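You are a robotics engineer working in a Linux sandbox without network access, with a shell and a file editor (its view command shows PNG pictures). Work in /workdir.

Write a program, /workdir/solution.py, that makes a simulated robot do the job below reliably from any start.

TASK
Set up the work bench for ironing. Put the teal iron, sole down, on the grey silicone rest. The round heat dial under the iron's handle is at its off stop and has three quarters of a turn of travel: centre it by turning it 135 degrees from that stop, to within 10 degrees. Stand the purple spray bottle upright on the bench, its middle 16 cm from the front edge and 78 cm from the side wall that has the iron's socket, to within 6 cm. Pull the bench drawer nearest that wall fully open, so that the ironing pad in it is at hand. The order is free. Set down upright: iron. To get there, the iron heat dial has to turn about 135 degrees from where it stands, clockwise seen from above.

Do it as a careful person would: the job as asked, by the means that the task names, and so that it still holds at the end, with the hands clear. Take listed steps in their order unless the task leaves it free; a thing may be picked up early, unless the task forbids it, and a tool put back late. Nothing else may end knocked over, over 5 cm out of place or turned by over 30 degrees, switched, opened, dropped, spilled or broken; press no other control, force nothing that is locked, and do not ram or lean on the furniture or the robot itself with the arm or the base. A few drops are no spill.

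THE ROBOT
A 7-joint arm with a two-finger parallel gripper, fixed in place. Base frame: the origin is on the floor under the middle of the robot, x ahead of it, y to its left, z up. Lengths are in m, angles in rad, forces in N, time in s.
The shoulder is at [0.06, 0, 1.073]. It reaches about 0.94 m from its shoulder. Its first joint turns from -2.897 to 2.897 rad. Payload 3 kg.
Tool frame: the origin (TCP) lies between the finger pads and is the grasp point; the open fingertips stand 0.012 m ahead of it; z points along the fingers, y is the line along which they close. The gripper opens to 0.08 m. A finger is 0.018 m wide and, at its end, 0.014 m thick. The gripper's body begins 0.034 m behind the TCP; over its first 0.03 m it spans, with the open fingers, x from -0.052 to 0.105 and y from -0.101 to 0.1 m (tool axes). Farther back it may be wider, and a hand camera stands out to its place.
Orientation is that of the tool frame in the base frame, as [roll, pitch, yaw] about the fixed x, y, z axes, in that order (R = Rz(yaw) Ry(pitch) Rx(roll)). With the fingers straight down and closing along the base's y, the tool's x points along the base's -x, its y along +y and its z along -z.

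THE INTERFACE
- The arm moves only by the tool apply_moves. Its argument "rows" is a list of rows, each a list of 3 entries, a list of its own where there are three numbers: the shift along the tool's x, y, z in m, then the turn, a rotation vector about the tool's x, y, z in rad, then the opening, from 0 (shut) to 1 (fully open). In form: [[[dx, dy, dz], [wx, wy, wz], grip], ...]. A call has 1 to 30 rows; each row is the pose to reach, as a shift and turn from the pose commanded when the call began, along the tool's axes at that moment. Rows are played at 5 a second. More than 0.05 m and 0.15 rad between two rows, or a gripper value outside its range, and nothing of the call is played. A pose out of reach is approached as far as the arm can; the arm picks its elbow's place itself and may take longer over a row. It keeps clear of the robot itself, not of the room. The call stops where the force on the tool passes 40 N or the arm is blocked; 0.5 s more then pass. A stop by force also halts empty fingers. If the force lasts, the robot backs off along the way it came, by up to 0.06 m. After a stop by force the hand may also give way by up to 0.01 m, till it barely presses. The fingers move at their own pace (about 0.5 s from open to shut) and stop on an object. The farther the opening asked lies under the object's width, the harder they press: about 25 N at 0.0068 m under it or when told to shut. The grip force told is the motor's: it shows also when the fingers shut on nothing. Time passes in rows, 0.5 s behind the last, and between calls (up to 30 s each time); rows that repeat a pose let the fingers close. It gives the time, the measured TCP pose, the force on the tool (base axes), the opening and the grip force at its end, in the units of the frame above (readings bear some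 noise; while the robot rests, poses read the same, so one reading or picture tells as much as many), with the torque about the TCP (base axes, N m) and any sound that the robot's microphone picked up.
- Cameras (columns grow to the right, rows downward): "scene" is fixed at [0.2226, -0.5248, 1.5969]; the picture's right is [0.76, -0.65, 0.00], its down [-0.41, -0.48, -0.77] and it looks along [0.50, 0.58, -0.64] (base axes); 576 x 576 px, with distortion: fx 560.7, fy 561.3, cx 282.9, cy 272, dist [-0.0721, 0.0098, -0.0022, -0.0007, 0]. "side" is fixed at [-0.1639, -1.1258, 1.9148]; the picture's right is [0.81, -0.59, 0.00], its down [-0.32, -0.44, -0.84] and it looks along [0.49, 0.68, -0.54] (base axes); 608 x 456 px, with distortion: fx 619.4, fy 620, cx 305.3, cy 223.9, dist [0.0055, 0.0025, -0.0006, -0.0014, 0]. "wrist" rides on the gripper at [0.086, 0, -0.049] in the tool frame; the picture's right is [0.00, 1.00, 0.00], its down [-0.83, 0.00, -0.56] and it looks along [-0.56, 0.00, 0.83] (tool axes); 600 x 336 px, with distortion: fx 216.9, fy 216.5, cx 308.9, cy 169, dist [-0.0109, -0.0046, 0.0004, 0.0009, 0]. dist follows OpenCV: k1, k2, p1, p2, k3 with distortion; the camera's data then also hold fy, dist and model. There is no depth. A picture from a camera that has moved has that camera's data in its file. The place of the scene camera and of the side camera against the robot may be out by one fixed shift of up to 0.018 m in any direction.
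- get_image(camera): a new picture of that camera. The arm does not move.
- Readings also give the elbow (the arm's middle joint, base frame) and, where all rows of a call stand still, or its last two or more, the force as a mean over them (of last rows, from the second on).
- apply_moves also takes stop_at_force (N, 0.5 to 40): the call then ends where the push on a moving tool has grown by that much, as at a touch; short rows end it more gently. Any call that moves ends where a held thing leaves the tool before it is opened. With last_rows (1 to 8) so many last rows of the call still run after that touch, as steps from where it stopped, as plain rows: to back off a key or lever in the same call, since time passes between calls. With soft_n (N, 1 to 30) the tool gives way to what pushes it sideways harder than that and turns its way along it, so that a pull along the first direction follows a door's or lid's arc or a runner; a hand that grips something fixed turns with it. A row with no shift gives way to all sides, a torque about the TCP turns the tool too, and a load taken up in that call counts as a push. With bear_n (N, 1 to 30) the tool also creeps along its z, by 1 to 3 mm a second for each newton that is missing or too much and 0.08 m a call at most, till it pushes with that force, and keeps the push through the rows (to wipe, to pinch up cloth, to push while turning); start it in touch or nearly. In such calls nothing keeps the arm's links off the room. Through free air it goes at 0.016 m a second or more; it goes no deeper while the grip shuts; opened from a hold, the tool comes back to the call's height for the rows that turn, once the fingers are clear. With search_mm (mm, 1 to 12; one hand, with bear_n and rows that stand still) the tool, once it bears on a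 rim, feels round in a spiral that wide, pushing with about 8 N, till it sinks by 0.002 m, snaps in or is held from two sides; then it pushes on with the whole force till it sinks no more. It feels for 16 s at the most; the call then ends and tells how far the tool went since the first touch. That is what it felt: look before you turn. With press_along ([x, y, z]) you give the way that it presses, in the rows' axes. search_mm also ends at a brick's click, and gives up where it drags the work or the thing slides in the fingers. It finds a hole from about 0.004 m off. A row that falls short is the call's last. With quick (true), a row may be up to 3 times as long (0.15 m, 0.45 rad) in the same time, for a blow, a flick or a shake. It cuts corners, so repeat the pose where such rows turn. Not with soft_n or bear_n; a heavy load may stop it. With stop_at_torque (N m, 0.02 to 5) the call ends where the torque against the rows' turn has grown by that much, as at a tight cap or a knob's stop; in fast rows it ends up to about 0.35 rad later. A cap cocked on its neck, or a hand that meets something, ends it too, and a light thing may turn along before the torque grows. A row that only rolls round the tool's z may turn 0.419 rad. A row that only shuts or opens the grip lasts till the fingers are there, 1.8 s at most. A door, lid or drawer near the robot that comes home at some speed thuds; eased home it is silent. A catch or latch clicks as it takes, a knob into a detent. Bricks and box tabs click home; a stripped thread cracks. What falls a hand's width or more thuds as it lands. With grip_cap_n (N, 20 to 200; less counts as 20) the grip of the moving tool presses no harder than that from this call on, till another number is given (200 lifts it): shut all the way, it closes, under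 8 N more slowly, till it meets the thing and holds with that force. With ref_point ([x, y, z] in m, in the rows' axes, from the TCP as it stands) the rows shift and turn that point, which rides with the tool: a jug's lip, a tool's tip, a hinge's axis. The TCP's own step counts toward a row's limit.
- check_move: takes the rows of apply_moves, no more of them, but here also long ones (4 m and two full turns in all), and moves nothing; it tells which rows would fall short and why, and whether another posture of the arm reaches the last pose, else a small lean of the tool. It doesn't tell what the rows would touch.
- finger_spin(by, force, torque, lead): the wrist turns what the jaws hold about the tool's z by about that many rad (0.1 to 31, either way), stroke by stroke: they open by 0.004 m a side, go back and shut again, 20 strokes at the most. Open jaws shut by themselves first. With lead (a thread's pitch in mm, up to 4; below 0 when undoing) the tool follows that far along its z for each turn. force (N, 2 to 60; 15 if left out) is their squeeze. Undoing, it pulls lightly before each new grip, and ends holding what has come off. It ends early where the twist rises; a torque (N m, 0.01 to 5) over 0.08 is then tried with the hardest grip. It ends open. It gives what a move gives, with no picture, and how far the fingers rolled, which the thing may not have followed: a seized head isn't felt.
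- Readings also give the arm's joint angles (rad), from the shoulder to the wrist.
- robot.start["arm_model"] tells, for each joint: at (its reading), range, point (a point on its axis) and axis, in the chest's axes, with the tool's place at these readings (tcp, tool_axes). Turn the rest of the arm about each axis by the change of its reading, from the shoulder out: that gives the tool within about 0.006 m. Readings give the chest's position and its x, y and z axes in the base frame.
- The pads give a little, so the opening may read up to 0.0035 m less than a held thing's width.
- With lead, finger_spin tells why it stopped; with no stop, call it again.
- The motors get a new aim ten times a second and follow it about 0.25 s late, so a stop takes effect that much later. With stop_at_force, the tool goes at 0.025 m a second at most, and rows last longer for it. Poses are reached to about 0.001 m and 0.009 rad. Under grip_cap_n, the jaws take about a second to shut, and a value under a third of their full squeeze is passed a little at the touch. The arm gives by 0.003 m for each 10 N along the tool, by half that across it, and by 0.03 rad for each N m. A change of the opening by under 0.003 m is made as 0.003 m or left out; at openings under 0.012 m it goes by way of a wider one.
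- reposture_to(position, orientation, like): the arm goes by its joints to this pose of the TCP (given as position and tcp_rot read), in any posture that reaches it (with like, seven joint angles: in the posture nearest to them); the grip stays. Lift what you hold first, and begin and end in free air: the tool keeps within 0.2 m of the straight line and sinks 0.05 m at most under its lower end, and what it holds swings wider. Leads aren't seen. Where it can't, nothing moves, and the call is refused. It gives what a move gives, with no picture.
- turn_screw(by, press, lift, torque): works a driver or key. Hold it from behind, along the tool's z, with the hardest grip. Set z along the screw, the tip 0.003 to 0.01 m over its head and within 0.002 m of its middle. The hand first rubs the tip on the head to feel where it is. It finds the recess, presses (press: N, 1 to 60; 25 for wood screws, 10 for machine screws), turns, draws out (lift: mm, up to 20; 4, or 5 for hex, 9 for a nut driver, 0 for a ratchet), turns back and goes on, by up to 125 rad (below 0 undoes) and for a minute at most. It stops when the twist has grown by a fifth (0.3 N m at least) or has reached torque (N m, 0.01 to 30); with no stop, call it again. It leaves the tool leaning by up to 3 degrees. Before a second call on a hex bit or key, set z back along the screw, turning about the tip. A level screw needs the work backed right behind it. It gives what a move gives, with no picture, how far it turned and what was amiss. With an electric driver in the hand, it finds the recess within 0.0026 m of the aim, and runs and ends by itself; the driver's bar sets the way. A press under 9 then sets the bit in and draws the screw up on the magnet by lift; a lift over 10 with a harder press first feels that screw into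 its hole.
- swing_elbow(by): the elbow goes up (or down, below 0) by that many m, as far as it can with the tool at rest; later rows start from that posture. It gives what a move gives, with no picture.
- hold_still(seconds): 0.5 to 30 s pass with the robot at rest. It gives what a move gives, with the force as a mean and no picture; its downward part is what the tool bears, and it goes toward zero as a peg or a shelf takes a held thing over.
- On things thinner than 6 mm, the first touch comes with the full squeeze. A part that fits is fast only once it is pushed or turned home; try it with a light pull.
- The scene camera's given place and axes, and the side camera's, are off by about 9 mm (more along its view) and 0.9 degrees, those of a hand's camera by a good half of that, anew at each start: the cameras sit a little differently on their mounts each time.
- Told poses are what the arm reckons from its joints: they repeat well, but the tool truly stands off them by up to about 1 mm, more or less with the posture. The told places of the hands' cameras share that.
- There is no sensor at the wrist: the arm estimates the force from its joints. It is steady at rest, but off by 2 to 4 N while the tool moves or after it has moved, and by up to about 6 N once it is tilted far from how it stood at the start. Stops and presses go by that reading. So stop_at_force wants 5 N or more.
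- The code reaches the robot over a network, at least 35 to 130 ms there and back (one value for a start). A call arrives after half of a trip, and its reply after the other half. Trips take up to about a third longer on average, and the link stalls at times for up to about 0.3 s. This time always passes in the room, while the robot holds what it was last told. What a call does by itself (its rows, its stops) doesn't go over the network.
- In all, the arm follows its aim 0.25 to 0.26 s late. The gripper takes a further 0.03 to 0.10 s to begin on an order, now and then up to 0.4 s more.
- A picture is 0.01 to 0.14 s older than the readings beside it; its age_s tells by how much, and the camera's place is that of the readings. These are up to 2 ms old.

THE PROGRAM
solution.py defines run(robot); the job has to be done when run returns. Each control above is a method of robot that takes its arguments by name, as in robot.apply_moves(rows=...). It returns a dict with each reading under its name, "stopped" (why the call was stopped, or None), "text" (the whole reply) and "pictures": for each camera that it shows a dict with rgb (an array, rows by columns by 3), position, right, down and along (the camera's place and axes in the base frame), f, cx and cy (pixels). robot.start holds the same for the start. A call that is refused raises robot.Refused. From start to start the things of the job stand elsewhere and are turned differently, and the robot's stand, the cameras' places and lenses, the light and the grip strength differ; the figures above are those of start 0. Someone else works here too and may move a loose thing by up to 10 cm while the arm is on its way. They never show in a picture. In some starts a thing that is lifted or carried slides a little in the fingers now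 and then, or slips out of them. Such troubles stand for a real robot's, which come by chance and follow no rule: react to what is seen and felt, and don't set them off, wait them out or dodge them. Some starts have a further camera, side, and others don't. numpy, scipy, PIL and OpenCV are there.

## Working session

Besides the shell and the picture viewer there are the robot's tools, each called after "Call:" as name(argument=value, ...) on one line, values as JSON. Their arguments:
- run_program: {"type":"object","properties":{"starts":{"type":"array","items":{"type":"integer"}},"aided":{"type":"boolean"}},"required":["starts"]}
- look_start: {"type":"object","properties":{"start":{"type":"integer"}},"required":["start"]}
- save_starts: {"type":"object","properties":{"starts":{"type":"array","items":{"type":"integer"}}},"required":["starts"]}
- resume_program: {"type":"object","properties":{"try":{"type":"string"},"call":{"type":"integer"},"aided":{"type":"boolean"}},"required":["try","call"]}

Start 0 reads:
time: 0.0
position: [0.5288, 0.0459, 1.1011]
tcp_rot: [-3.141, 0.0, 3.142]
contact_force: [0.0, 0.0, 0.0]
ft_torque: [0.0, 0.0, 0.0]
grip_width: 0.08
grasp_force: 0.0
joint angles: [0.079, -0.251, 0.017, 2.269, 0.005, 1.124, 0.094]
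elbow: [0.0609, 0.0021, 1.3999]
chest position: [0.0001, -0.0001, 1.0729]
chest axes: [[1.0, 0.0, 0.0], [0.0, 1.0, 0.0], [0.0, 0.0, 1.0]]
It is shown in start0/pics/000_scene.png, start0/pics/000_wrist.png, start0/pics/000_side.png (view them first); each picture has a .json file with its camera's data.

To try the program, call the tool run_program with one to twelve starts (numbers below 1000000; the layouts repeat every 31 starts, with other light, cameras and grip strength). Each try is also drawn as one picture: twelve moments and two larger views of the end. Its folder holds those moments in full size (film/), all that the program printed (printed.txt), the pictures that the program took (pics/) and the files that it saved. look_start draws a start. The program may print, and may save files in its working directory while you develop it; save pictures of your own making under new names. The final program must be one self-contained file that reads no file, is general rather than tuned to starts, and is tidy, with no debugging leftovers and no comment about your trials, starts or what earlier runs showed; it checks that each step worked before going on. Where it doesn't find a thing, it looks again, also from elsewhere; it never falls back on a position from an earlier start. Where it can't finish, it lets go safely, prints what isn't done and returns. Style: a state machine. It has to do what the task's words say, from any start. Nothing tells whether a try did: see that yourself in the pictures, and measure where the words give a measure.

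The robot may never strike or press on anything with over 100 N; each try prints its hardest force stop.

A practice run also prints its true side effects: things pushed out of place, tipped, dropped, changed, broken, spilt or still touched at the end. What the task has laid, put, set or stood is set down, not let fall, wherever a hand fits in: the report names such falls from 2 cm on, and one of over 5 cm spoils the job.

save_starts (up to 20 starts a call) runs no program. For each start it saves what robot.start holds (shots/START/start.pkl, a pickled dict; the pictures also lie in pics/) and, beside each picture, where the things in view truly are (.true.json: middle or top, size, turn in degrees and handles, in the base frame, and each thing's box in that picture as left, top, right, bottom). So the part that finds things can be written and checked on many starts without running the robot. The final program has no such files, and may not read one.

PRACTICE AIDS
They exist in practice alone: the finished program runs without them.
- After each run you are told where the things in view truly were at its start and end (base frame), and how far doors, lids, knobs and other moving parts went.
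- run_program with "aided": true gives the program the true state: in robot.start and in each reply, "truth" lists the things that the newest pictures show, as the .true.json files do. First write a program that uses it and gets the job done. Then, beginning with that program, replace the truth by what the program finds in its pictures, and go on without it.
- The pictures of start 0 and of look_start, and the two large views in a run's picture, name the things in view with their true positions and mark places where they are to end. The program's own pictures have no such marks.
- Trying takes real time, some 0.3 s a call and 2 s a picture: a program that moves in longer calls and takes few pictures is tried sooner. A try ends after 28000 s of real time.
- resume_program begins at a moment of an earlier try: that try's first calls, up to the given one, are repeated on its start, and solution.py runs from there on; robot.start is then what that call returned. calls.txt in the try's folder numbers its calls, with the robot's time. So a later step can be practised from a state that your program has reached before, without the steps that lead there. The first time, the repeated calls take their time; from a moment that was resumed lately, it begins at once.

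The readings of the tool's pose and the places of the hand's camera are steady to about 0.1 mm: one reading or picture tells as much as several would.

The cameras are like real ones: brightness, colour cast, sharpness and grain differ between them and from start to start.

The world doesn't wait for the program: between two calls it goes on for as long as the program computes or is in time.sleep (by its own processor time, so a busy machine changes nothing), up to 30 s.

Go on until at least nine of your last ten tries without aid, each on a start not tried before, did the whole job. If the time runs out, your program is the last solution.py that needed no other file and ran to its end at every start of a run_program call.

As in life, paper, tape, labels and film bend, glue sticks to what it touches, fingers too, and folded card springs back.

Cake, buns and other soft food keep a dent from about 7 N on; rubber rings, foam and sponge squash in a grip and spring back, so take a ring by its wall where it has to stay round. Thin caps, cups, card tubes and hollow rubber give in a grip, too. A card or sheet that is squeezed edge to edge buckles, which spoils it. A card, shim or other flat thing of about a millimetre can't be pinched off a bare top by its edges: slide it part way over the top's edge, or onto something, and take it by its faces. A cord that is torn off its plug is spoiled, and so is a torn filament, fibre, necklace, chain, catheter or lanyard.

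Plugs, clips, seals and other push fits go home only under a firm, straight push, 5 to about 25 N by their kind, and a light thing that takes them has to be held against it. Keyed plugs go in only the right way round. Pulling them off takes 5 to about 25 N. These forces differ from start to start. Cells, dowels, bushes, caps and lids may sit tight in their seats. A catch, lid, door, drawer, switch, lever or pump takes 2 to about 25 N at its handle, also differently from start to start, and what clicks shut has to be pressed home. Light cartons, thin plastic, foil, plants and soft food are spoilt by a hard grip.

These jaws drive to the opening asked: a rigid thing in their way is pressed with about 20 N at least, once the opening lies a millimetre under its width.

```bash
cd /workdir; ls -laR . | head -50; cat start0/pics/*.json; nproc; free -g; python3 -c "import sys, numpy, scipy, cv2, PIL; print(sys.version, numpy.__version__, scipy.__version__, cv2.__version__, PIL.__version__)"; pip list 2>/dev/null
```

```text
.:
total 16
drwxr-xr-x  4 agent agent 4096 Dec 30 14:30 .
drwxr-xr-x 22 root  root  4096 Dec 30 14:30 ..
drwxr-xr-x  2 agent agent 4096 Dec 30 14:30 pics
drwxr-xr-x  3 agent agent 4096 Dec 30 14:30 start0

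./pics:
total 8
drwxr-xr-x 2 agent agent 4096 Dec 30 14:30 .
drwxr-xr-x 4 agent agent 4096 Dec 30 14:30 ..

./start0:
total 12
drwxr-xr-x 3 agent agent 4096 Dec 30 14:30 .
drwxr-xr-x 4 agent agent 4096 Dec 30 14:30 ..
drwxr-xr-x 2 agent agent 4096 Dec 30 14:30 pics

./start0/pics:
total 1076
drwxr-xr-x 2 agent agent   4096 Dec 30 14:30 .
drwxr-xr-x 3 agent agent   4096 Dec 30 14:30 ..
-rw-r--r-- 1 agent agent    278 Jan  1  1970 000_scene.json
-rw-r--r-- 1 agent agent 446517 Jan  1  1970 000_scene.png
-rw-r--r-- 1 agent agent    278 Jan  1  1970 000_side.json
-rw-r--r-- 1 agent agent 391513 Jan  1  1970 000_side.png
-rw-r--r-- 1 agent agent    274 Jan  1  1970 000_wrist.json
-rw-r--r-- 1 agent agent 236421 Jan  1  1970 000_wrist.png
{"position": [0.2226, -0.5248, 1.5969], "right": [0.7589, -0.6512, 0.0], "down": [-0.4148, -0.4835, -0.7708], "along": [0.5019, 0.585, -0.6371], "f": 560.7, "cx": 282.9, "cy": 272.0, "fy": 561.3, "dist": [-0.0721, 0.0098, -0.0022, -0.0007, 0], "model": "radial", "age_s": 0.064}{"position": [-0.1639, -1.1258, 1.9148], "right": [0.8082, -0.5888, 0.0], "down": [-0.3194, -0.4384, -0.8401], "along": [0.4947, 0.679, -0.5424], "f": 619.4, "cx": 305.3, "cy": 223.9, "fy": 620.0, "dist": [0.0055, 0.0025, -0.0006, -0.0014, 0], "model": "radial", "age_s": 0.101}{"position": [0.4436, 0.0469, 1.1506], "right": [-0.0001, 1.0, -0.0002], "down": [0.8272, 0.0001, 0.562], "along": [0.562, -0.0001, -0.8272], "f": 216.9, "cx": 308.9, "cy": 169.0, "fy": 216.5, "dist": [-0.0109, -0.0046, 0.0004, 0.0009, 0], "model": "radial", "age_s": 0.035}2
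               total        used        free      shared  buff/cache   available
Mem:               3           0           3           0           0           3
Swap:              0           0           0
3.13.15 (main, Aug  5 2026, 12:25:43) [GCC 15.3.0] 2.3.5 1.16.1 4.12.0 12.3.0
```

View /workdir/start0/pics/000_scene.png

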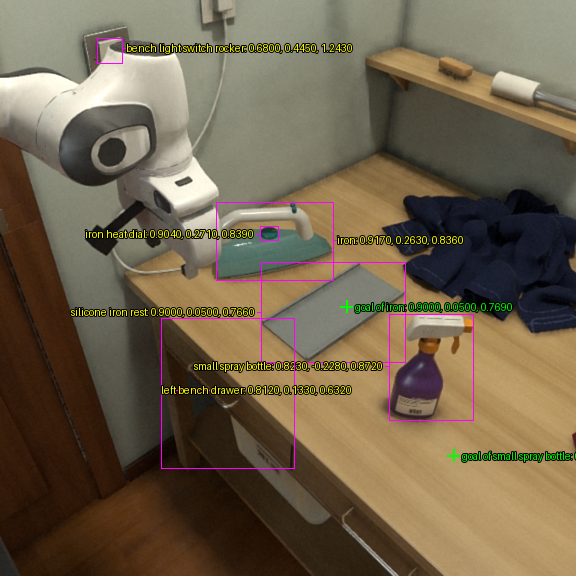

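View /workdir/start0/pics/000_wrist.png

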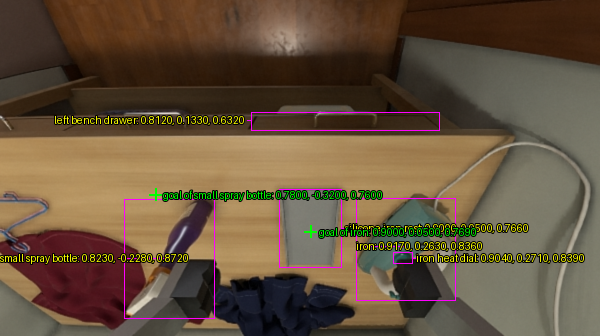

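View /workdir/start0/pics/000_side.png

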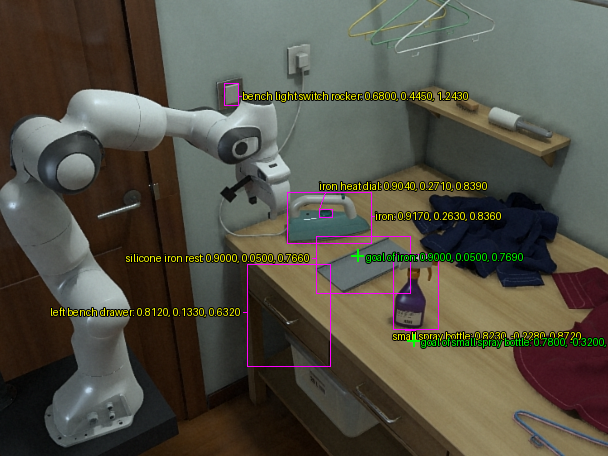

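Call:
save_starts(starts=[0,1,2,3,4,5,6,7,8,9,10,11,12,13,14,15,16,17,18,19])

```text
shots/0: start.pkl, pics/000_scene.true.json, pics/000_wrist.true.json, pics/000_side.true.json
shots/1: start.pkl, pics/000_scene.true.json, pics/000_wrist.true.json, pics/000_side.true.json
shots/2: start.pkl, pics/000_scene.true.json, pics/000_wrist.true.json, pics/000_side.true.json
shots/3: start.pkl, pics/000_scene.true.json, pics/000_wrist.true.json, pics/000_side.true.json
shots/4: start.pkl, pics/000_scene.true.json, pics/000_wrist.true.json, pics/000_side.true.json
shots/5: start.pkl, pics/000_scene.true.json, pics/000_wrist.true.json, pics/000_side.true.json
shots/6: start.pkl, pics/000_scene.true.json, pics/000_wrist.true.json, pics/000_side.true.json
shots/7: start.pkl, pics/000_scene.true.json, pics/000_wrist.true.json, pics/000_side.true.json
shots/8: start.pkl, pics/000_scene.true.json, pics/000_wrist.true.json, pics/000_side.true.json
shots/9: start.pkl, pics/000_scene.true.json, pics/000_wrist.true.json, pics/000_side.true.json
shots/10: start.pkl, pics/000_scene.true.json, pics/000_wrist.true.json, pics/000_side.true.json
shots/11: start.pkl, pics/000_scene.true.json, pics/000_wrist.true.json, pics/000_side.true.json
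shots/12: start.pkl, pics/000_scene.true.json, pics/000_wrist.true.json, pics/000_side.true.json
shots/13: start.pkl, pics/000_scene.true.json, pics/000_wrist.true.json, pics/000_side.true.json
shots/14: start.pkl, pics/000_scene.true.json, pics/000_wrist.true.json, pics/000_side.true.json
shots/15: start.pkl, pics/000_scene.true.json, pics/000_wrist.true.json, pics/000_side.true.json
shots/16: start.pkl, pics/000_scene.true.json, pics/000_wrist.true.json, pics/000_side.true.json
shots/17: start.pkl, pics/000_scene.true.json, pics/000_wrist.true.json, pics/000_side.true.json
shots/18: start.pkl, pics/000_scene.true.json, pics/000_wrist.true.json, pics/000_side.true.json
shots/19: start.pkl, pics/000_scene.true.json, pics/000_wrist.true.json, pics/000_side.true.json
```

```bash
cd /workdir; ls shots/0 shots/0/pics; cat shots/0/pics/*.true.json; echo; python3 -c "
import pickle
d=pickle.load(open('shots/0/start.pkl','rb'))
for k,v in d.items():
    if k=='pictures':
        for c,p in v.items(): print(c,{a:(b if a!='rgb' else (b.shape,b.dtype)) for a,b in p.items()})
    else: print(k,repr(v))
"
```

```text
shots/0:
pics
start.pkl

shots/0/pics:
000_scene.json
000_scene.png
000_scene.true.json
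000_side.json
000_side.png
000_side.true.json
000_wrist.json
000_wrist.png
000_wrist.true.json
{"time_s": 0.0, "things": [{"name": "iron", "centre": [0.917, 0.263, 0.836], "size": [0.28, 0.115, 0.151], "yaw": 149.0, "tilt": 0, "foot_top_z": [0.76, 0.911], "handles": [[0.908, 0.268, 0.889]], "box": [216, 202, 333, 280]}, {"name": "silicone iron rest", "centre": [0.9, 0.05, 0.766], "size": [0.14, 0.296, 0.012], "yaw": 90.0, "tilt": 0, "foot_top_z": [0.76, 0.772], "box": [261, 262, 405, 362]}, {"name": "iron heat dial", "centre": [0.904, 0.271, 0.839], "handles": [[0.904, 0.271, 0.84]], "moves": "turns", "axis": [0.0, 0.0, -1.0], "pivot": [0.904, 0.271, 0.834], "now": 0.0, "shut_open": [0.0, 270.0], "box": [260, 226, 278, 240]}, {"name": "small spray bottle", "centre": [0.823, -0.228, 0.872], "size": [0.099, 0.052, 0.225], "yaw": 132.0, "tilt": 0, "foot_top_z": [0.76, 0.985], "box": [389, 314, 473, 420]}, {"name": "work bench", "top": [1.08, -0.32, 0.76], "size": [1.44, 0.86], "yaw": 90.0}, {"name": "left bench drawer", "centre": [0.812, 0.133, 0.632], "handles": [[0.613, 0.133, 0.655]], "moves": "slides", "axis": [-1.0, 0.0, 0.0], "now": 0.0, "shut_open": [0.0, 0.33], "box": [161, 318, 294, 468]}, {"name": "bench light switch rocker", "centre": [0.68, 0.445, 1.243], "handles": [[0.68, 0.445, 1.223]], "moves": "turns", "axis": [1.0, 0.0, 0.0], "pivot": [0.68, 0.446, 1.243], "now": 7.0, "shut_open": [-7.0, 7.0], "box": [97, 38, 122, 63]}]}{"time_s": 0.0, "things": [{"name": "iron", "centre": [0.917, 0.263, 0.836], "size": [0.28, 0.115, 0.151], "yaw": 149.0, "tilt": 0, "foot_top_z": [0.76, 0.911], "handles": [[0.908, 0.268, 0.889]], "box": [287, 192, 371, 243]}, {"name": "silicone iron rest", "centre": [0.9, 0.05, 0.766], "size": [0.14, 0.296, 0.012], "yaw": 90.0, "tilt": 0,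 "foot_top_z": [0.76, 0.772], "box": [316, 236, 410, 293]}, {"name": "iron heat dial", "centre": [0.904, 0.271, 0.839], "handles": [[0.904, 0.271, 0.84]], "moves": "turns", "axis": [0.0, 0.0, -1.0], "pivot": [0.904, 0.271, 0.834], "now": 0.0, "shut_open": [0.0, 270.0], "box": [319, 209, 332, 217]}, {"name": "small spray bottle", "centre": [0.823, -0.228, 0.872], "size": [0.099, 0.052, 0.225], "yaw": 132.0, "tilt": 0, "foot_top_z": [0.76, 0.985], "box": [393, 254, 438, 329]}, {"name": "work bench", "top": [1.08, -0.32, 0.76], "size": [1.44, 0.86], "yaw": 90.0}, {"name": "left bench drawer", "centre": [0.812, 0.133, 0.632], "handles": [[0.613, 0.133, 0.655]], "moves": "slides", "axis": [-1.0, 0.0, 0.0], "now": 0.0, "shut_open": [0.0, 0.33], "box": [247, 264, 330, 366]}, {"name": "bench light switch rocker", "centre": [0.68, 0.445, 1.243], "handles": [[0.68, 0.445, 1.223]], "moves": "turns", "axis": [1.0, 0.0, 0.0], "pivot": [0.68, 0.446, 1.243], "now": 7.0, "shut_open": [-7.0, 7.0], "box": [224, 83, 238, 105]}]}{"time_s": 0.0, "things": [{"name": "iron", "centre": [0.917, 0.263, 0.836], "size": [0.28, 0.115, 0.151], "yaw": 149.0, "tilt": 0, "foot_top_z": [0.76, 0.911], "handles": [[0.908, 0.268, 0.889]], "box": [356, 198, 455, 300]}, {"name": "silicone iron rest", "centre": [0.9, 0.05, 0.766], "size": [0.14, 0.296, 0.012], "yaw": 90.0, "tilt": 0, "foot_top_z": [0.76, 0.772], "box": [279, 189, 341, 267]}, {"name": "iron heat dial", "centre": [0.904, 0.271, 0.839], "handles": [[0.904, 0.271, 0.84]], "moves": "turns", "axis": [0.0, 0.0, -1.0], "pivot": [0.904, 0.271, 0.834], "now": 0.0, "shut_open": [0.0, 270.0], "box": [393, 252, 412, 263]}, {"name": "small spray bottle", "centre": [0.823, -0.228, 0.872], "size": [0.099, 0.052, 0.225], "yaw": 132.0, "tilt": 0, "foot_top_z":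 [0.76, 0.985], "box": [124, 199, 214, 318]}, {"name": "work bench", "top": [1.08, -0.32, 0.76], "size": [1.44, 0.86], "yaw": 90.0}, {"name": "left bench drawer", "centre": [0.812, 0.133, 0.632], "handles": [[0.613, 0.133, 0.655]], "moves": "slides", "axis": [-1.0, 0.0, 0.0], "now": 0.0, "shut_open": [0.0, 0.33], "box": [251, 112, 439, 130]}, {"name": "bench light switch rocker", "centre": [0.68, 0.445, 1.243], "handles": [[0.68, 0.445, 1.223]], "moves": "turns", "axis": [1.0, 0.0, 0.0], "pivot": [0.68, 0.446, 1.243], "now": 7.0, "shut_open": [-7.0, 7.0]}]}
stopped None
text 'time: 0.0\nposition: [0.5288, 0.0459, 1.1011]\ntcp_rot: [-3.141, 0.0, 3.142]\ncontact_force: [0.0, 0.0, 0.0]\nft_torque: [0.0, 0.0, 0.0]\ngrip_width: 0.08\ngrasp_force: 0.0\njoint angles: [0.079, -0.251, 0.017, 2.269, 0.005, 1.124, 0.094]\nelbow: [0.0609, 0.0021, 1.3999]\nchest position: [0.0001, -0.0001, 1.0729]\nchest axes: [[1.0, 0.0, 0.0], [0.0, 1.0, 0.0], [0.0, 0.0, 1.0]]'
time 0.0
position [0.5288, 0.0459, 1.1011]
tcp_rot [-3.141, 0.0, 3.142]
contact_force [0.0, 0.0, 0.0]
ft_torque [0.0, 0.0, 0.0]
grip_width 0.08
grasp_force 0.0
joint angles [0.079, -0.251, 0.017, 2.269, 0.005, 1.124, 0.094]
elbow [0.0609, 0.0021, 1.3999]
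chest position [0.0001, -0.0001, 1.0729]
chest axes [[1.0, 0.0, 0.0], [0.0, 1.0, 0.0], [0.0, 0.0, 1.0]]
scene {'position': array([ 0.2226, -0.5248,  1.5969]), 'right': array([ 0.7589, -0.6512,  0.    ]), 'down': array([-0.4148, -0.4835, -0.7708]), 'along': array([ 0.5019,  0.585 , -0.6371]), 'f': 560.7, 'cx': 282.9, 'cy': 272.0, 'fy': 561.3, 'dist': array([-0.0721,  0.0098, -0.0022, -0.0007,  0.    ]), 'model': 'radial', 'age_s': 0.064, 'rgb': ((576, 576, 3), dtype('uint8'))}
wrist {'position': array([0.4436, 0.0469, 1.1506]), 'right': array([-1.e-04,  1.e+00, -2.e-04]), 'down': array([8.272e-01, 1.000e-04, 5.620e-01]), 'along': array([ 5.620e-01, -1.000e-04, -8.272e-01]), 'f': 216.9, 'cx': 308.9, 'cy': 169.0, 'fy': 216.5, 'dist': array([-0.0109, -0.0046,  0.0004,  0.0009,  0.    ]), 'model': 'radial', 'age_s': 0.035, 'rgb': ((336, 600, 3), dtype('uint8'))}
side {'position': array([-0.1639, -1.1258,  1.9148]), 'right': array([ 0.8082, -0.5888,  0.    ]), 'down': array([-0.3194, -0.4384, -0.8401]), 'along': array([ 0.4947,  0.679 , -0.5424]), 'f': 619.4, 'cx': 305.3, 'cy': 223.9, 'fy': 620.0, 'dist': array([ 0.0055,  0.0025, -0.0006, -0.0014,  0.    ]), 'model': 'radial', 'age_s': 0.101, 'rgb': ((456, 608, 3), dtype('uint8'))}
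arm_model {'at': [0.07889, -0.25168, 0.01745, 2.26928, 0.00506, 1.12452, 0.09425], 'range': [[-2.86234, 2.86234], [-1.72788, 1.72788], [-2.86234, 2.86234], [0.10472, 3.03687], [-2.86234, 2.86234], [-0.57596, 3.12414], [-3.64774, 2.07694]], 'point': [[0.06, 0.0, 0.0], [0.06, 0.0, 0.0], [-0.0184, -0.0062, 0.306], [0.0611, 0.0015, 0.3266], [0.4413, 0.0377, 0.2351], [0.4413, 0.0377, 0.2351], [0.5289, 0.0459, 0.128]], 'axis': [[0.0, 0.0, 1.0], [-0.0788, 0.9969, 0.0], [-0.2482, -0.0196, 0.9685], [-0.0957, 0.9954, -0.0044], [0.8979, 0.0844, -0.4321], [-0.0935, 0.9956, 0.0001], [-0.0006, 0.0001, -1.0]], 'slides': [False, False, False, False, False, False, False], 'tcp': [0.5288, 0.0459, 0.028], 'tool_axes': [[-1.0, 0.0005, 0.0006], [0.0005, 1.0, 0.0001], [-0.0006, 0.0001, -1.0]]}
```

Call:
save_starts(starts=[20,21,22,23,24,25,26,27,28,29,30,31,32,33,34,35,36,37,38,39])

```text
shots/20: start.pkl, pics/000_scene.true.json, pics/000_wrist.true.json, pics/000_side.true.json
shots/21: start.pkl, pics/000_scene.true.json, pics/000_wrist.true.json, pics/000_side.true.json
shots/22: start.pkl, pics/000_scene.true.json, pics/000_wrist.true.json, pics/000_side.true.json
shots/23: start.pkl, pics/000_scene.true.json, pics/000_wrist.true.json, pics/000_side.true.json
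shots/24: start.pkl, pics/000_scene.true.json, pics/000_wrist.true.json, pics/000_side.true.json
shots/25: start.pkl, pics/000_scene.true.json, pics/000_wrist.true.json, pics/000_side.true.json
shots/26: start.pkl, pics/000_scene.true.json, pics/000_wrist.true.json, pics/000_side.true.json
shots/27: start.pkl, pics/000_scene.true.json, pics/000_wrist.true.json, pics/000_side.true.json
shots/28: start.pkl, pics/000_scene.true.json, pics/000_wrist.true.json, pics/000_side.true.json
shots/29: start.pkl, pics/000_scene.true.json, pics/000_wrist.true.json, pics/000_side.true.json
shots/30: start.pkl, pics/000_scene.true.json, pics/000_wrist.true.json, pics/000_side.true.json
shots/31: start.pkl, pics/000_scene.true.json, pics/000_wrist.true.json, pics/000_side.true.json
shots/32: start.pkl, pics/000_scene.true.json, pics/000_wrist.true.json, pics/000_side.true.json
shots/33: start.pkl, pics/000_scene.true.json, pics/000_wrist.true.json, pics/000_side.true.json
shots/34: start.pkl, pics/000_scene.true.json, pics/000_wrist.true.json, pics/000_side.true.json
shots/35: start.pkl, pics/000_scene.true.json, pics/000_wrist.true.json, pics/000_side.true.json
shots/36: start.pkl, pics/000_scene.true.json, pics/000_wrist.true.json, pics/000_side.true.json
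shots/37: start.pkl, pics/000_scene.true.json, pics/000_wrist.true.json, pics/000_side.true.json
shots/38: start.pkl, pics/000_scene.true.json, pics/000_wrist.true.json, pics/000_side.true.json
shots/39: start.pkl, pics/000_scene.true.json, pics/000_wrist.true.json, pics/000_side.true.json
```

```bash
cd /workdir; cat > summ.py <<'E'
import pickle,json,glob,os,sys
import numpy as np
for s in sorted(int(x) for x in os.listdir('shots')):
    d=pickle.load(open(f'shots/{s}/start.pkl','rb'))
    T={}
    for f in glob.glob(f'shots/{s}/pics/*.true.json'):
        for t in json.load(open(f))['things']: T[t['name']]=t
    print(s,list(d['pictures']),d['position'],d['tcp_rot'],'chest',d['chest position'], 'scene',d['pictures']['scene']['position'],d['pictures']['scene']['rgb'].shape,d['pictures']['wrist']['rgb'].shape,d['pictures']['wrist']['f'])
    for n,t in T.items():
        print('    ',n,{k:v for k,v in t.items() if k in('centre','top','size','yaw','tilt','handles','axis','now','shut_open')})
E
python3 summ.py | head -150
```

```text
0 ['scene', 'wrist', 'side'] [0.5288, 0.0459, 1.1011] [-3.141, 0.0, 3.142] chest [0.0001, -0.0001, 1.0729] scene [ 0.2226 -0.5248  1.5969] (576, 576, 3) (336, 600, 3) 216.9
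     iron {'centre': [0.917, 0.263, 0.836], 'size': [0.28, 0.115, 0.151], 'yaw': 149.0, 'tilt': 0, 'handles': [[0.908, 0.268, 0.889]]}
     silicone iron rest {'centre': [0.9, 0.05, 0.766], 'size': [0.14, 0.296, 0.012], 'yaw': 90.0, 'tilt': 0}
     iron heat dial {'centre': [0.904, 0.271, 0.839], 'handles': [[0.904, 0.271, 0.84]], 'axis': [0.0, 0.0, -1.0], 'now': 0.0, 'shut_open': [0.0, 270.0]}
     small spray bottle {'centre': [0.823, -0.228, 0.872], 'size': [0.099, 0.052, 0.225], 'yaw': 132.0, 'tilt': 0}
     work bench {'top': [1.08, -0.32, 0.76], 'size': [1.44, 0.86], 'yaw': 90.0}
     left bench drawer {'centre': [0.812, 0.133, 0.632], 'handles': [[0.613, 0.133, 0.655]], 'axis': [-1.0, 0.0, 0.0], 'now': 0.0, 'shut_open': [0.0, 0.33]}
     bench light switch rocker {'centre': [0.68, 0.445, 1.243], 'handles': [[0.68, 0.445, 1.223]], 'axis': [1.0, 0.0, 0.0], 'now': 7.0, 'shut_open': [-7.0, 7.0]}
1 ['scene', 'wrist', 'side'] [0.4195, 0.1842, 1.116] [-3.142, 0.0, 3.141] chest [-0.0, 0.0001, 1.073] scene [1.1604 0.1581 1.4481] (576, 576, 3) (336, 600, 3) 216.9
     iron {'centre': [0.7, 0.48, 0.836], 'size': [0.28, 0.115, 0.151], 'yaw': 90.0, 'tilt': 0, 'handles': [[0.7, 0.49, 0.889]]}
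     silicone iron rest {'centre': [0.7, 0.25, 0.766], 'size': [0.14, 0.296, 0.012], 'yaw': 90.0, 'tilt': 0}
     iron heat dial {'centre': [0.7, 0.495, 0.839], 'handles': [[0.7, 0.495, 0.84]], 'axis': [0.0, 0.0, -1.0], 'now': 0.0, 'shut_open': [0.0, 270.0]}
     small spray bottle {'centre': [0.661, -0.002, 0.872], 'size': [0.099, 0.052, 0.225], 'yaw': -46.0, 'tilt': 0}
     work bench {'top': [0.88, -0.12, 0.76], 'size': [1.44, 0.86], 'yaw': 90.0}
     left bench drawer {'centre': [0.612, 0.333, 0.632], 'handles': [[0.413, 0.333, 0.655]], 'axis': [-1.0, 0.0, 0.0], 'now': 0.0, 'shut_open': [0.0, 0.33]}
     small spray bottle trigger {'centre': [0.64, 0.02, 0.94], 'handles': [[0.635, 0.025, 0.935]], 'axis': [-0.72, -0.7, 0.0], 'now': -0.0, 'shut_open': [0.0, 20.0]}
2 ['scene', 'wrist', 'side'] [0.4453, 0.1154, 1.1723] [3.141, 0.0, -3.142] chest [0.0, 0.0001, 1.073] scene [ 0.1683 -0.5933  1.3662] (576, 576, 3) (336, 600, 3) 216.9
     iron {'centre': [0.764, 0.466, 0.836], 'size': [0.28, 0.115, 0.151], 'yaw': 13.0, 'tilt': 0, 'handles': [[0.774, 0.468, 0.889]]}
     silicone iron rest {'centre': [0.812, 0.259, 0.766], 'size': [0.14, 0.296, 0.012], 'yaw': -99.0, 'tilt': 0}
     iron heat dial {'centre': [0.779, 0.469, 0.839], 'handles': [[0.779, 0.469, 0.84]], 'axis': [0.0, 0.0, -1.0], 'now': 0.0, 'shut_open': [0.0, 270.0]}
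     small spray bottle {'centre': [0.716, 0.023, 0.872], 'size': [0.099, 0.052, 0.225], 'yaw': 56.0, 'tilt': 0}
     work bench {'top': [0.98, -0.12, 0.76], 'size': [1.44, 0.86], 'yaw': 90.0}
     left bench drawer {'centre': [0.712, 0.333, 0.632], 'handles': [[0.513, 0.333, 0.655]], 'axis': [-1.0, 0.0, 0.0], 'now': 0.0, 'shut_open': [0.0, 0.33]}
     small spray bottle trigger {'centre': [0.699, -0.002, 0.94], 'handles': [[0.695, -0.008, 0.935]], 'axis': [0.83, -0.56, 0.0], 'now': -0.0, 'shut_open': [0.0, 20.0]}
3 ['scene', 'wrist', 'side'] [0.3394, 0.3917, 1.1749] [-3.142, 0.0, 3.142] chest [0.0001, 0.0001, 1.073] scene [ 0.593  -0.6378  1.4808] (576, 576, 3) (336, 600, 3) 216.9
     iron {'centre': [0.746, 0.514, 0.836], 'size': [0.28, 0.115, 0.151], 'yaw': -5.0, 'tilt': 0, 'handles': [[0.756, 0.513, 0.889]]}
     silicone iron rest {'centre': [0.758, 0.236, 0.766], 'size': [0.14, 0.296, 0.012], 'yaw': -48.0, 'tilt': 0}
     iron heat dial {'centre': [0.761, 0.513, 0.839], 'handles': [[0.761, 0.513, 0.84]], 'axis': [0.0, 0.0, -1.0], 'now': 0.0, 'shut_open': [0.0, 270.0]}
     small spray bottle {'centre': [0.729, -0.001, 0.872], 'size': [0.099, 0.052, 0.225], 'yaw': 96.0, 'tilt': 0}
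     work bench {'top': [0.93, -0.17, 0.76], 'size': [1.44, 0.86], 'yaw': 90.0}
     left bench drawer {'centre': [0.662, 0.284, 0.632], 'handles': [[0.463, 0.284, 0.655]], 'axis': [-1.0, 0.0, 0.0], 'now': 0.0, 'shut_open': [0.0, 0.33]}
     bench light switch rocker {'centre': [0.53, 0.595, 1.243], 'handles': [[0.53, 0.596, 1.223]], 'axis': [1.0, 0.0, 0.0], 'now': 7.0, 'shut_open': [-7.0, 7.0]}
     latch bolt {'centre': [0.242, 0.632, 1.0], 'axis': [-1.0, 0.0, 0.0], 'now': -0.0, 'shut_open': [0.0, 0.014]}
     door handle {'centre': [0.143, 0.632, 1.0], 'handles': [[0.12, 0.558, 1.0]], 'axis': [0.0, -1.0, 0.0], 'now': -0.0, 'shut_open': [0.0, 40.0]}
4 ['scene', 'wrist', 'side'] [0.4127, -0.1628, 1.1047] [-3.142, 0.0, 3.141] chest [0.0003, 0.0001, 1.0729] scene [0.1106 0.5645 1.6491] (576, 576, 3) (336, 600, 3) 216.9
     iron {'centre': [0.806, -0.086, 0.836], 'size': [0.28, 0.115, 0.151], 'yaw': 14.0, 'tilt': 0, 'handles': [[0.815, -0.083, 0.889]]}
     silicone iron rest {'centre': [0.601, -0.247, 0.766], 'size': [0.14, 0.296, 0.012], 'yaw': 45.0, 'tilt': 0}
     iron heat dial {'centre': [0.82, -0.082, 0.839], 'handles': [[0.82, -0.082, 0.84]], 'axis': [0.0, 0.0, -1.0], 'now': 0.0, 'shut_open': [0.0, 270.0]}
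     small spray bottle {'centre': [0.41, -0.327, 0.872], 'size': [0.099, 0.052, 0.225], 'yaw': -160.0, 'tilt': 0}
     work bench {'top': [0.467, -0.636, 0.76], 'size': [1.44, 0.86], 'yaw': 45.0}
     left bench drawer {'centre': [0.598, -0.127, 0.632], 'handles': [[0.457, 0.014, 0.655]], 'axis': [-0.71, 0.71, 0.0], 'now': 0.0, 'shut_open': [0.0, 0.33]}
     small spray bottle trigger {'centre': [0.439, -0.317, 0.94], 'handles': [[0.446, -0.314, 0.935]], 'axis': [-0.34, 0.94, 0.0], 'now': -0.0, 'shut_open': [0.0, 20.0]}
5 ['scene', 'wrist', 'side'] [0.372, 0.1259, 1.1912] [3.141, 0.0, 3.141] chest [0.0001, -0.0001, 1.0728] scene [0.2207 0.6387 1.4791] (576, 576, 3) (336, 600, 3) 216.9
     iron {'centre': [0.916, -0.055, 0.836], 'size': [0.28, 0.115, 0.151], 'yaw': -173.0, 'tilt': 0, 'handles': [[0.906, -0.056, 0.889]]}
     silicone iron rest {'centre': [0.713, -0.321, 0.766], 'size': [0.14, 0.296, 0.012], 'yaw': 42.0, 'tilt': 0}
     iron heat dial {'centre': [0.901, -0.057, 0.839], 'handles': [[0.901, -0.057, 0.84]], 'axis': [0.0, 0.0, -1.0], 'now': 0.0, 'shut_open': [0.0, 270.0]}
     small spray bottle {'centre': [0.465, -0.351, 0.872], 'size': [0.099, 0.052, 0.225], 'yaw': -4.0, 'tilt': 0}
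     work bench {'top': [0.608, -0.637, 0.76], 'size': [1.44, 0.86], 'yaw': 45.0}
     left bench drawer {'centre': [0.739, -0.127, 0.632], 'handles': [[0.598, 0.014, 0.655]], 'axis': [-0.71, 0.71, 0.0], 'now': 0.0, 'shut_open': [0.0, 0.33]}
6 ['scene', 'wrist', 'side'] [0.3709, 0.2322, 1.1233] [3.141, 0.0, -3.142] chest [-0.0001, 0.0001, 1.0729] scene [ 0.9367 -0.0681  1.5839] (576, 576, 3) (336, 600, 3) 216.9
     iron {'centre': [0.632, 0.5, 0.836], 'size': [0.28, 0.115, 0.151], 'yaw': -159.0, 'tilt': 0, 'handles': [[0.622, 0.497, 0.889]]}
     silicone iron rest {'centre': [0.6, 0.25, 0.766], 'size': [0.14, 0.296, 0.012], 'yaw': 90.0, 'tilt': 0}
     iron heat dial {'centre': [0.618, 0.495, 0.839], 'handles': [[0.618, 0.495, 0.84]], 'axis': [0.0, 0.0, -1.0], 'now': 0.0, 'shut_open': [0.0, 270.0]}
     small spray bottle {'centre': [0.517, -0.017, 0.872], 'size': [0.099, 0.052, 0.225], 'yaw': 23.0, 'tilt': 0}
     work bench {'top': [0.78, -0.12, 0.76], 'size': [1.44, 0.86], 'yaw': 90.0}
     left bench drawer {'centre': [0.512, 0.334, 0.632], 'handles': [[0.313, 0.333, 0.655]], 'axis': [-1.0, 0.0, 0.0], 'now': 0.0, 'shut_open': [0.0, 0.33]}
     small spray bottle trigger {'centre': [0.489, -0.029, 0.94], 'handles': [[0.483, -0.032, 0.935]], 'axis': [0.39, -0.92, 0.0], 'now': -0.0, 'shut_open': [0.0, 20.0]}
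     bench light switch rocker {'centre': [0.38, 0.645, 1.243], 'handles': [[0.38, 0.646, 1.223]], 'axis': [1.0, 0.0, 0.0], 'now': 7.0, 'shut_open': [-7.0, 7.0]}
7 ['scene', 'wrist', 'side'] [0.3313, 0.3543, 1.1002] [-3.141, 0.0, -3.142] chest [0.0001, 0.0001, 1.0731] scene [ 0.2504 -0.6468  1.4533] (576, 576, 3) (336, 600, 3) 216.9
     iron {'centre': [0.878, 0.329, 0.836], 'size': [0.28, 0.115, 0.151], 'yaw': -69.0, 'tilt': 0, 'handles': [[0.882, 0.32, 0.889]]}
     silicone iron rest {'centre': [0.9, 0.05, 0.766], 'size': [0.14, 0.296, 0.012], 'yaw': 90.0, 'tilt': 0}
     iron heat dial {'centre': [0.883, 0.315, 0.839], 'handles': [[0.883, 0.315, 0.84]], 'axis': [0.0, 0.0, -1.0], 'now': 0.0, 'shut_open': [0.0, 270.0]}
     small spray bottle {'centre': [0.816, -0.089, 0.872], 'size': [0.099, 0.052, 0.225], 'yaw': 43.0, 'tilt': 0}
     work bench {'top': [1.08, -0.32, 0.76], 'size': [1.44, 0.86], 'yaw': 90.0}
     left bench drawer {'centre': [0.812, 0.133, 0.632], 'handles': [[0.613, 0.133, 0.655]], 'axis': [-1.0, 0.0, 0.0], 'now': 0.0, 'shut_open': [0.0, 0.33]}
     door handle {'centre': [0.293, 0.482, 1.0], 'handles': [[0.27, 0.408, 1.0]], 'axis': [0.0, -1.0, 0.0], 'now': -0.0, 'shut_open': [0.0, 40.0]}
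     bench light switch rocker {'centre': [0.68, 0.445, 1.243], 'handles': [[0.68, 0.445, 1.223]], 'axis': [1.0, 0.0, 0.0], 'now': 7.0, 'shut_open': [-7.0, 7.0]}
     room door {'centre': [-0.029, 0.48, 1.018], 'axis': [0.0, 0.0, 1.0], 'now': 0.0, 'shut_open': [0.0, 90.0]}
8 ['scene', 'wrist', 'side'] [0.4575, -0.1724, 1.1078] [-3.142, 0.0, -3.14] chest [0.0001, 0.0, 1.0732] scene [ 0.7691 -0.4813  1.5486] (576, 576, 3) (336, 600, 3) 216.9
     iron {'centre': [0.777, 0.469, 0.836], 'size': [0.28, 0.115, 0.151], 'yaw': -4.0, 'tilt': 0, 'handles': [[0.787, 0.469, 0.889]]}
     silicone iron rest {'centre': [0.823, 0.192, 0.766], 'size': [0.14, 0.296, 0.012], 'yaw': -92.0, 'tilt': 0}
     iron heat dial {'centre': [0.792, 0.468, 0.839], 'handles': [[0.792, 0.468, 0.84]], 'axis': [0.0, 0.0, -1.0], 'now': 0.0, 'shut_open': [0.0, 270.0]}
     small spray bottle {'centre': [0.723, 0.029, 0.872], 'size': [0.099, 0.052, 0.225], 'yaw': -127.0, 'tilt': 0}
     work bench {'top': [0.98, -0.12, 0.76], 'size': [1.44, 0.86], 'yaw': 90.0}
     left bench drawer {'centre': [0.712, 0.334, 0.632], 'handles': [[0.513, 0.334, 0.655]], 'axis': [-1.0, 0.0, 0.0], 'now': 0.0, 'shut_open': [0.0, 0.33]}
     small spray bottle trigger {'centre': [0.741, 0.054, 0.94], 'handles': [[0.746, 0.059, 0.935]], 'axis': [-0.8, 0.6, 0.0], 'now': -0.0, 'shut_open': [0.0, 20.0]}
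9 ['scene', 'wrist', 'side'] [0.359, 0.2729, 1.1773] [-3.14, 0.0, -3.142] chest [0.0001, -0.0001, 1.0732] scene [ 0.4777 -0.3443  1.6835] (576, 576, 3) (336, 600, 3) 216.9
     iron {'centre': [0.631, 0.599, 0.836], 'size': [0.28, 0.115, 0.151], 'yaw': -178.0, 'tilt': 0, 'handles': [[0.621, 0.599, 0.889]]}
     silicone iron rest {'centre': [0.607, 0.303, 0.766], 'size': [0.14, 0.296, 0.012], 'yaw': -90.0, 'tilt': 0}
     iron heat dial {'centre': [0.616, 0.599, 0.839], 'handles': [[0.616, 0.599, 0.84]], 'axis': [0.0, 0.0, -1.0], 'now': 0.0, 'shut_open': [0.0, 270.0]}
     small spray bottle {'centre': [0.509, 0.143, 0.872], 'size': [0.099, 0.052, 0.225], 'yaw': -179.0, 'tilt': 0}
     work bench {'top': [0.78, -0.02, 0.76], 'size': [1.44, 0.86], 'yaw': 90.0}
     left bench drawer {'centre': [0.512, 0.434, 0.632], 'handles': [[0.313, 0.433, 0.655]], 'axis': [-1.0, 0.0, 0.0], 'now': 0.0, 'shut_open': [0.0, 0.33]}
     small spray bottle trigger {'centre': [0.54, 0.144, 0.94], 'handles': [[0.547, 0.144, 0.935]], 'axis': [-0.02, 1.0, 0.0], 'now': -0.0, 'shut_open': [0.0, 20.0]}
10 ['scene', 'wrist', 'side'] [0.3769, 0.2305, 1.1206] [3.141, 0.0, -3.142] chest [0.0, -0.0002, 1.0731] scene [ 0.4164 -0.6424  1.4458] (576, 576, 3) (336, 600, 3) 216.9
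     iron {'centre': [0.745, 0.456, 0.836], 'size': [0.28, 0.115, 0.151], 'yaw': 37.0, 'tilt': 0, 'handles': [[0.753, 0.462, 0.889]]}
     silicone iron rest {'centre': [0.729, 0.223, 0.766], 'size': [0.14, 0.296, 0.012], 'yaw': -91.0, 'tilt': 0}
     iron heat dial {'centre': [0.757, 0.465, 0.839], 'handles': [[0.757, 0.465, 0.84]], 'axis': [0.0, 0.0, -1.0], 'now': 0.0, 'shut_open': [0.0, 270.0]}
     small spray bottle {'centre': [0.687, -0.07, 0.872], 'size': [0.099, 0.052, 0.225], 'yaw': -98.0, 'tilt': 0}
     work bench {'top': [0.93, -0.17, 0.76], 'size': [1.44, 0.86], 'yaw': 90.0}
     left bench drawer {'centre': [0.662, 0.284, 0.632], 'handles': [[0.463, 0.284, 0.655]], 'axis': [-1.0, 0.0, 0.0], 'now': 0.0, 'shut_open': [0.0, 0.33]}
     bench light switch rocker {'centre': [0.53, 0.595, 1.243], 'handles': [[0.53, 0.596, 1.223]], 'axis': [1.0, 0.0, 0.0], 'now': 7.0, 'shut_open': [-7.0, 7.0]}
11 ['scene', 'wrist', 'side'] [0.3286, -0.4345, 1.1632] [3.141, 0.0, -3.141] chest [-0.0002, -0.0, 1.0729] scene [-0.271  -0.4923  1.5401] (576, 576, 3) (336, 600, 3) 216.9
     iron {'centre': [0.841, -0.135, 0.836], 'size': [0.28, 0.115, 0.151], 'yaw': -55.0, 'tilt': 0, 'handles': [[0.847, -0.143, 0.889]]}
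     silicone iron rest {'centre': [0.685, -0.371, 0.766], 'size': [0.14, 0.296, 0.012], 'yaw': 138.0, 'tilt': 0}
     iron heat dial {'centre': [0.849, -0.147, 0.839], 'handles': [[0.849, -0.147, 0.84]], 'axis': [0.0, 0.0, -1.0], 'now': 0.0, 'shut_open': [0.0, 270.0]}
     small spray bottle {'centre': [0.422, -0.506, 0.872], 'size': [0.099, 0.052, 0.225], 'yaw': -30.0, 'tilt': 0}
     work bench {'top': [0.537, -0.707, 0.76], 'size': [1.44, 0.86], 'yaw': 45.0}
     left bench drawer {'centre': [0.669, -0.198, 0.632], 'handles': [[0.528, -0.056, 0.655]], 'axis': [-0.71, 0.71, 0.0], 'now': 0.0, 'shut_open': [0.0, 0.33]}
     small spray bottle trigger {'centre': [0.396, -0.491, 0.94], 'handles': [[0.39, -0.488, 0.935]], 'axis': [-0.5, -0.87, 0.0], 'now': -0.0, 'shut_open': [0.0, 20.0]}
12 ['scene', 'wrist', 'side'] [0.2628, -0.4128, 1.193] [3.142, 0.0, 3.141] chest [0.0002, 0.0, 1.0729] scene [ 0.8585 -0.7307  1.4202] (576, 576, 3) (336, 600, 3) 216.9
     iron {'centre': [0.82, -0.081, 0.836], 'size': [0.28, 0.115, 0.151], 'yaw': -19.0, 'tilt': 0, 'handles': [[0.829, -0.085, 0.889]]}
     silicone iron rest {'centre': [0.646, -0.345, 0.766], 'size': [0.14, 0.296, 0.012], 'yaw': 129.0, 'tilt': 0}
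     iron heat dial {'centre': [0.834, -0.086, 0.839], 'handles': [[0.834, -0.086, 0.84]], 'axis': [0.0, 0.0, -1.0], 'now': 0.0, 'shut_open': [0.0, 270.0]}
     small spray bottle {'centre': [0.421, -0.448, 0.872], 'size': [0.099, 0.052, 0.225], 'yaw': -52.0, 'tilt': 0}
     work bench {'top': [0.537, -0.636, 0.76], 'size': [1.44, 0.86], 'yaw': 45.0}
     left bench drawer {'centre': [0.669, -0.127, 0.632], 'handles': [[0.528, 0.014, 0.655]], 'axis': [-0.71, 0.71, 0.0], 'now': 0.0, 'shut_open': [0.0, 0.33]}
     small spray bottle trigger {'centre': [0.402, -0.424, 0.94], 'handles': [[0.398, -0.418, 0.935]], 'axis': [-0.79, -0.62, 0.0], 'now': -0.0, 'shut_open': [0.0, 20.0]}
13 ['scene', 'wrist', 'side'] [0.4161, 0.0279, 1.1355] [-3.141, 0.0, -3.141] chest [-0.0002, 0.0001, 1.073] scene [ 0.0259 -0.6837  1.9892] (576, 576, 3) (336, 600, 3) 216.9
     iron {'centre': [0.929, -0.001, 0.836], 'size': [0.28, 0.115, 0.151], 'yaw': 130.0, 'tilt': 0, 'handles': [[0.923, 0.006, 0.889]]}
     silicone iron rest {'centre': [0.742, -0.177, 0.766], 'size': [0.14, 0.296, 0.012], 'yaw': 45.0, 'tilt': 0}
     iron heat dial {'centre': [0.92, 0.01, 0.839], 'handles': [[0.92, 0.01, 0.84]], 'axis': [0.0, 0.0, -1.0], 'now': 0.0, 'shut_open': [0.0, 270.0]}
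     small spray bottle {'centre': [0.572, -0.21, 0.872], 'size': [0.099, 0.052, 0.225], 'yaw': -81.0, 'tilt': 0}
     work bench {'top': [0.608, -0.566, 0.76], 'size': [1.44, 0.86], 'yaw': 45.0}
     left bench drawer {'centre': [0.739, -0.056, 0.632], 'handles': [[0.598, 0.085, 0.655]], 'axis': [-0.71, 0.71, 0.0], 'now': 0.0, 'shut_open': [0.0, 0.33]}
     small spray bottle trigger {'centre': [0.568, -0.18, 0.94], 'handles': [[0.567, -0.173, 0.935]], 'axis': [-0.99, -0.15, 0.0], 'now': -0.0, 'shut_open': [0.0, 20.0]}
14 ['scene', 'wrist', 'side'] [0.2595, -0.318, 1.1905] [3.141, 0.0, 3.14] chest [0.0002, 0.0001, 1.0731] scene [ 0.5524 -0.7775  1.488 ] (576, 576, 3) (336, 600, 3) 216.9
     iron {'centre': [0.754, -0.052, 0.836], 'size': [0.28, 0.115, 0.151], 'yaw': -59.0, 'tilt': 0, 'handles': [[0.76, -0.06, 0.889]]}
     silicone iron rest {'centre': [0.601, -0.177, 0.766], 'size': [0.14, 0.296, 0.012], 'yaw': 45.0, 'tilt': 0}
     iron heat dial {'centre': [0.762, -0.065, 0.839], 'handles': [[0.762, -0.065, 0.84]], 'axis': [0.0, 0.0, -1.0], 'now': 0.0, 'shut_open': [0.0, 270.0]}
     small spray bottle {'centre': [0.431, -0.267, 0.872], 'size': [0.099, 0.052, 0.225], 'yaw': 50.0, 'tilt': 0}
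     work bench {'top': [0.467, -0.566, 0.76], 'size': [1.44, 0.86], 'yaw': 45.0}
     left bench drawer {'centre': [0.598, -0.056, 0.632], 'handles': [[0.457, 0.085, 0.655]], 'axis': [-0.71, 0.71, 0.0], 'now': 0.0, 'shut_open': [0.0, 0.33]}
     small spray bottle trigger {'centre': [0.412, -0.29, 0.94], 'handles': [[0.407, -0.295, 0.935]], 'axis': [0.76, -0.64, 0.0], 'now': -0.0, 'shut_open': [0.0, 20.0]}
15 ['scene', 'wrist', 'side'] [0.3499, -0.1717, 1.1873] [3.141, 0.0, -3.142] chest [-0.0, 0.0002, 1.0731] scene [ 0.0748 -0.6241  1.5831] (576, 576, 3) (336, 600, 3) 216.9
     iron {'centre': [0.846, -0.038, 0.836], 'size': [0.28, 0.115, 0.151], 'yaw': -100.0, 'tilt': 0, 'handles': [[0.845, -0.047, 0.889]]}
     silicone iron rest {'centre': [0.672, -0.248, 0.766], 'size': [0.14, 0.296, 0.012], 'yaw': 45.0, 'tilt': 0}
     iron heat dial {'centre': [0.844, -0.052, 0.839], 'handles': [[0.844, -0.052, 0.84]], 'axis': [0.0, 0.0, -1.0], 'now': 0.0, 'shut_open': [0.0, 270.0]}
     small spray bottle {'centre': [0.501, -0.336, 0.872], 'size': [0.099, 0.052, 0.225], 'yaw': 136.0, 'tilt': 0}
     work bench {'top': [0.537, -0.637, 0.76], 'size': [1.44, 0.86], 'yaw': 45.0}
     left bench drawer {'centre': [0.669, -0.127, 0.632], 'handles': [[0.528, 0.014, 0.655]], 'axis': [-0.71, 0.71, 0.0], 'now': 0.0, 'shut_open': [0.0, 0.33]}
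     small spray bottle trigger {'centre': [0.523, -0.357, 0.94], 'handles': [[0.528, -0.361, 0.935]], 'axis': [0.69, 0.72, 0.0], 'now': -0.0, 'shut_open': [0.0, 20.0]}
16 ['scene', 'wrist', 'side'] [0.4521, -0.1913, 1.1665] [3.141, 0.0, -3.142] chest [-0.0001, 0.0001, 1.0731] scene [ 0.4006 -1.047   1.4227] (576, 576, 3) (336, 600, 3) 216.9
     iron {'centre': [0.814, -0.318, 0.836], 'size': [0.28, 0.115, 0.151], 'yaw': -157.0, 'tilt': 0, 'handles': [[0.805, -0.322, 0.889]]}
     silicone iron rest {'centre': [0.601, -0.46, 0.766], 'size': [0.14, 0.296, 0.012], 'yaw': 45.0, 'tilt': 0}
     iron heat dial {'centre': [0.801, -0.324, 0.839], 'handles': [[0.801, -0.324, 0.84]], 'axis': [0.0, 0.0, -1.0], 'now': 0.0, 'shut_open': [0.0, 270.0]}
     small spray bottle {'centre': [0.461, -0.547, 0.872], 'size': [0.099, 0.052, 0.225], 'yaw': -59.0, 'tilt': 0}
     work bench {'top': [0.467, -0.849, 0.76], 'size': [1.44, 0.86], 'yaw': 45.0}
     left bench drawer {'centre': [0.598, -0.339, 0.632], 'handles': [[0.457, -0.198, 0.655]], 'axis': [-0.71, 0.71, 0.0], 'now': 0.0, 'shut_open': [0.0, 0.33]}
     bench light switch rocker {'centre': [0.724, -0.025, 1.243], 'handles': [[0.725, -0.025, 1.223]], 'axis': [0.71, -0.71, 0.0], 'now': 7.0, 'shut_open': [-7.0, 7.0]}
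     small spray bottle trigger {'centre': [0.445, -0.521, 0.94], 'handles': [[0.442, -0.515, 0.935]], 'axis': [-0.86, -0.51, 0.0], 'now': -0.0, 'shut_open': [0.0, 20.0]}
     iron cord {'centre': [0.774, -0.227, 0.921]}
17 ['scene', 'wrist', 'side'] [0.4415, 0.0783, 1.1789] [3.14, 0.0, 3.138] chest [-0.0001, 0.0001, 1.0728] scene [-0.1044 -0.554   1.6622] (576, 576, 3) (336, 600, 3) 216.9
     iron {'centre': [0.85, -0.244, 0.836], 'size': [0.28, 0.115, 0.151], 'yaw': -44.0, 'tilt': 0, 'handles': [[0.857, -0.25, 0.889]]}
     silicone iron rest {'centre': [0.707, -0.424, 0.766], 'size': [0.14, 0.296, 0.012], 'yaw': 45.0, 'tilt': 0}
     iron heat dial {'centre': [0.861, -0.254, 0.839], 'handles': [[0.861, -0.254, 0.84]], 'axis': [0.0, 0.0, -1.0], 'now': 0.0, 'shut_open': [0.0, 270.0]}
     small spray bottle {'centre': [0.474, -0.475, 0.872], 'size': [0.099, 0.052, 0.225], 'yaw': 44.0, 'tilt': 0}
     work bench {'top': [0.573, -0.813, 0.76], 'size': [1.44, 0.86], 'yaw': 45.0}
     left bench drawer {'centre': [0.704, -0.304, 0.632], 'handles': [[0.563, -0.163, 0.655]], 'axis': [-0.71, 0.71, 0.0], 'now': 0.0, 'shut_open': [0.0, 0.33]}
     door handle {'centre': [0.584, 0.31, 1.0], 'handles': [[0.515, 0.274, 1.0]], 'axis': [-0.71, -0.71, 0.0], 'now': -0.0, 'shut_open': [0.0, 40.0]}Traceback (most recent call last):
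  File "/workdir/summ.py", line 10, in <module>
    print('    ',n,{k:v for k,v in t.items() if k in('centre','top','size','yaw','tilt','handles','axis','now','shut_open')})
    ~~~~~^^^^^^^^^^^^^^^^^^^^^^^^^^^^^^^^^^^^^^^^^^^^^^^^^^^^^^^^^^^^^^^^^^^^^^^^^^^^^^^^^^^^^^^^^^^^^^^^^^^^^^^^^^^^^^^^^^^^
BrokenPipeError: [Errno 32] Broken pipe
```

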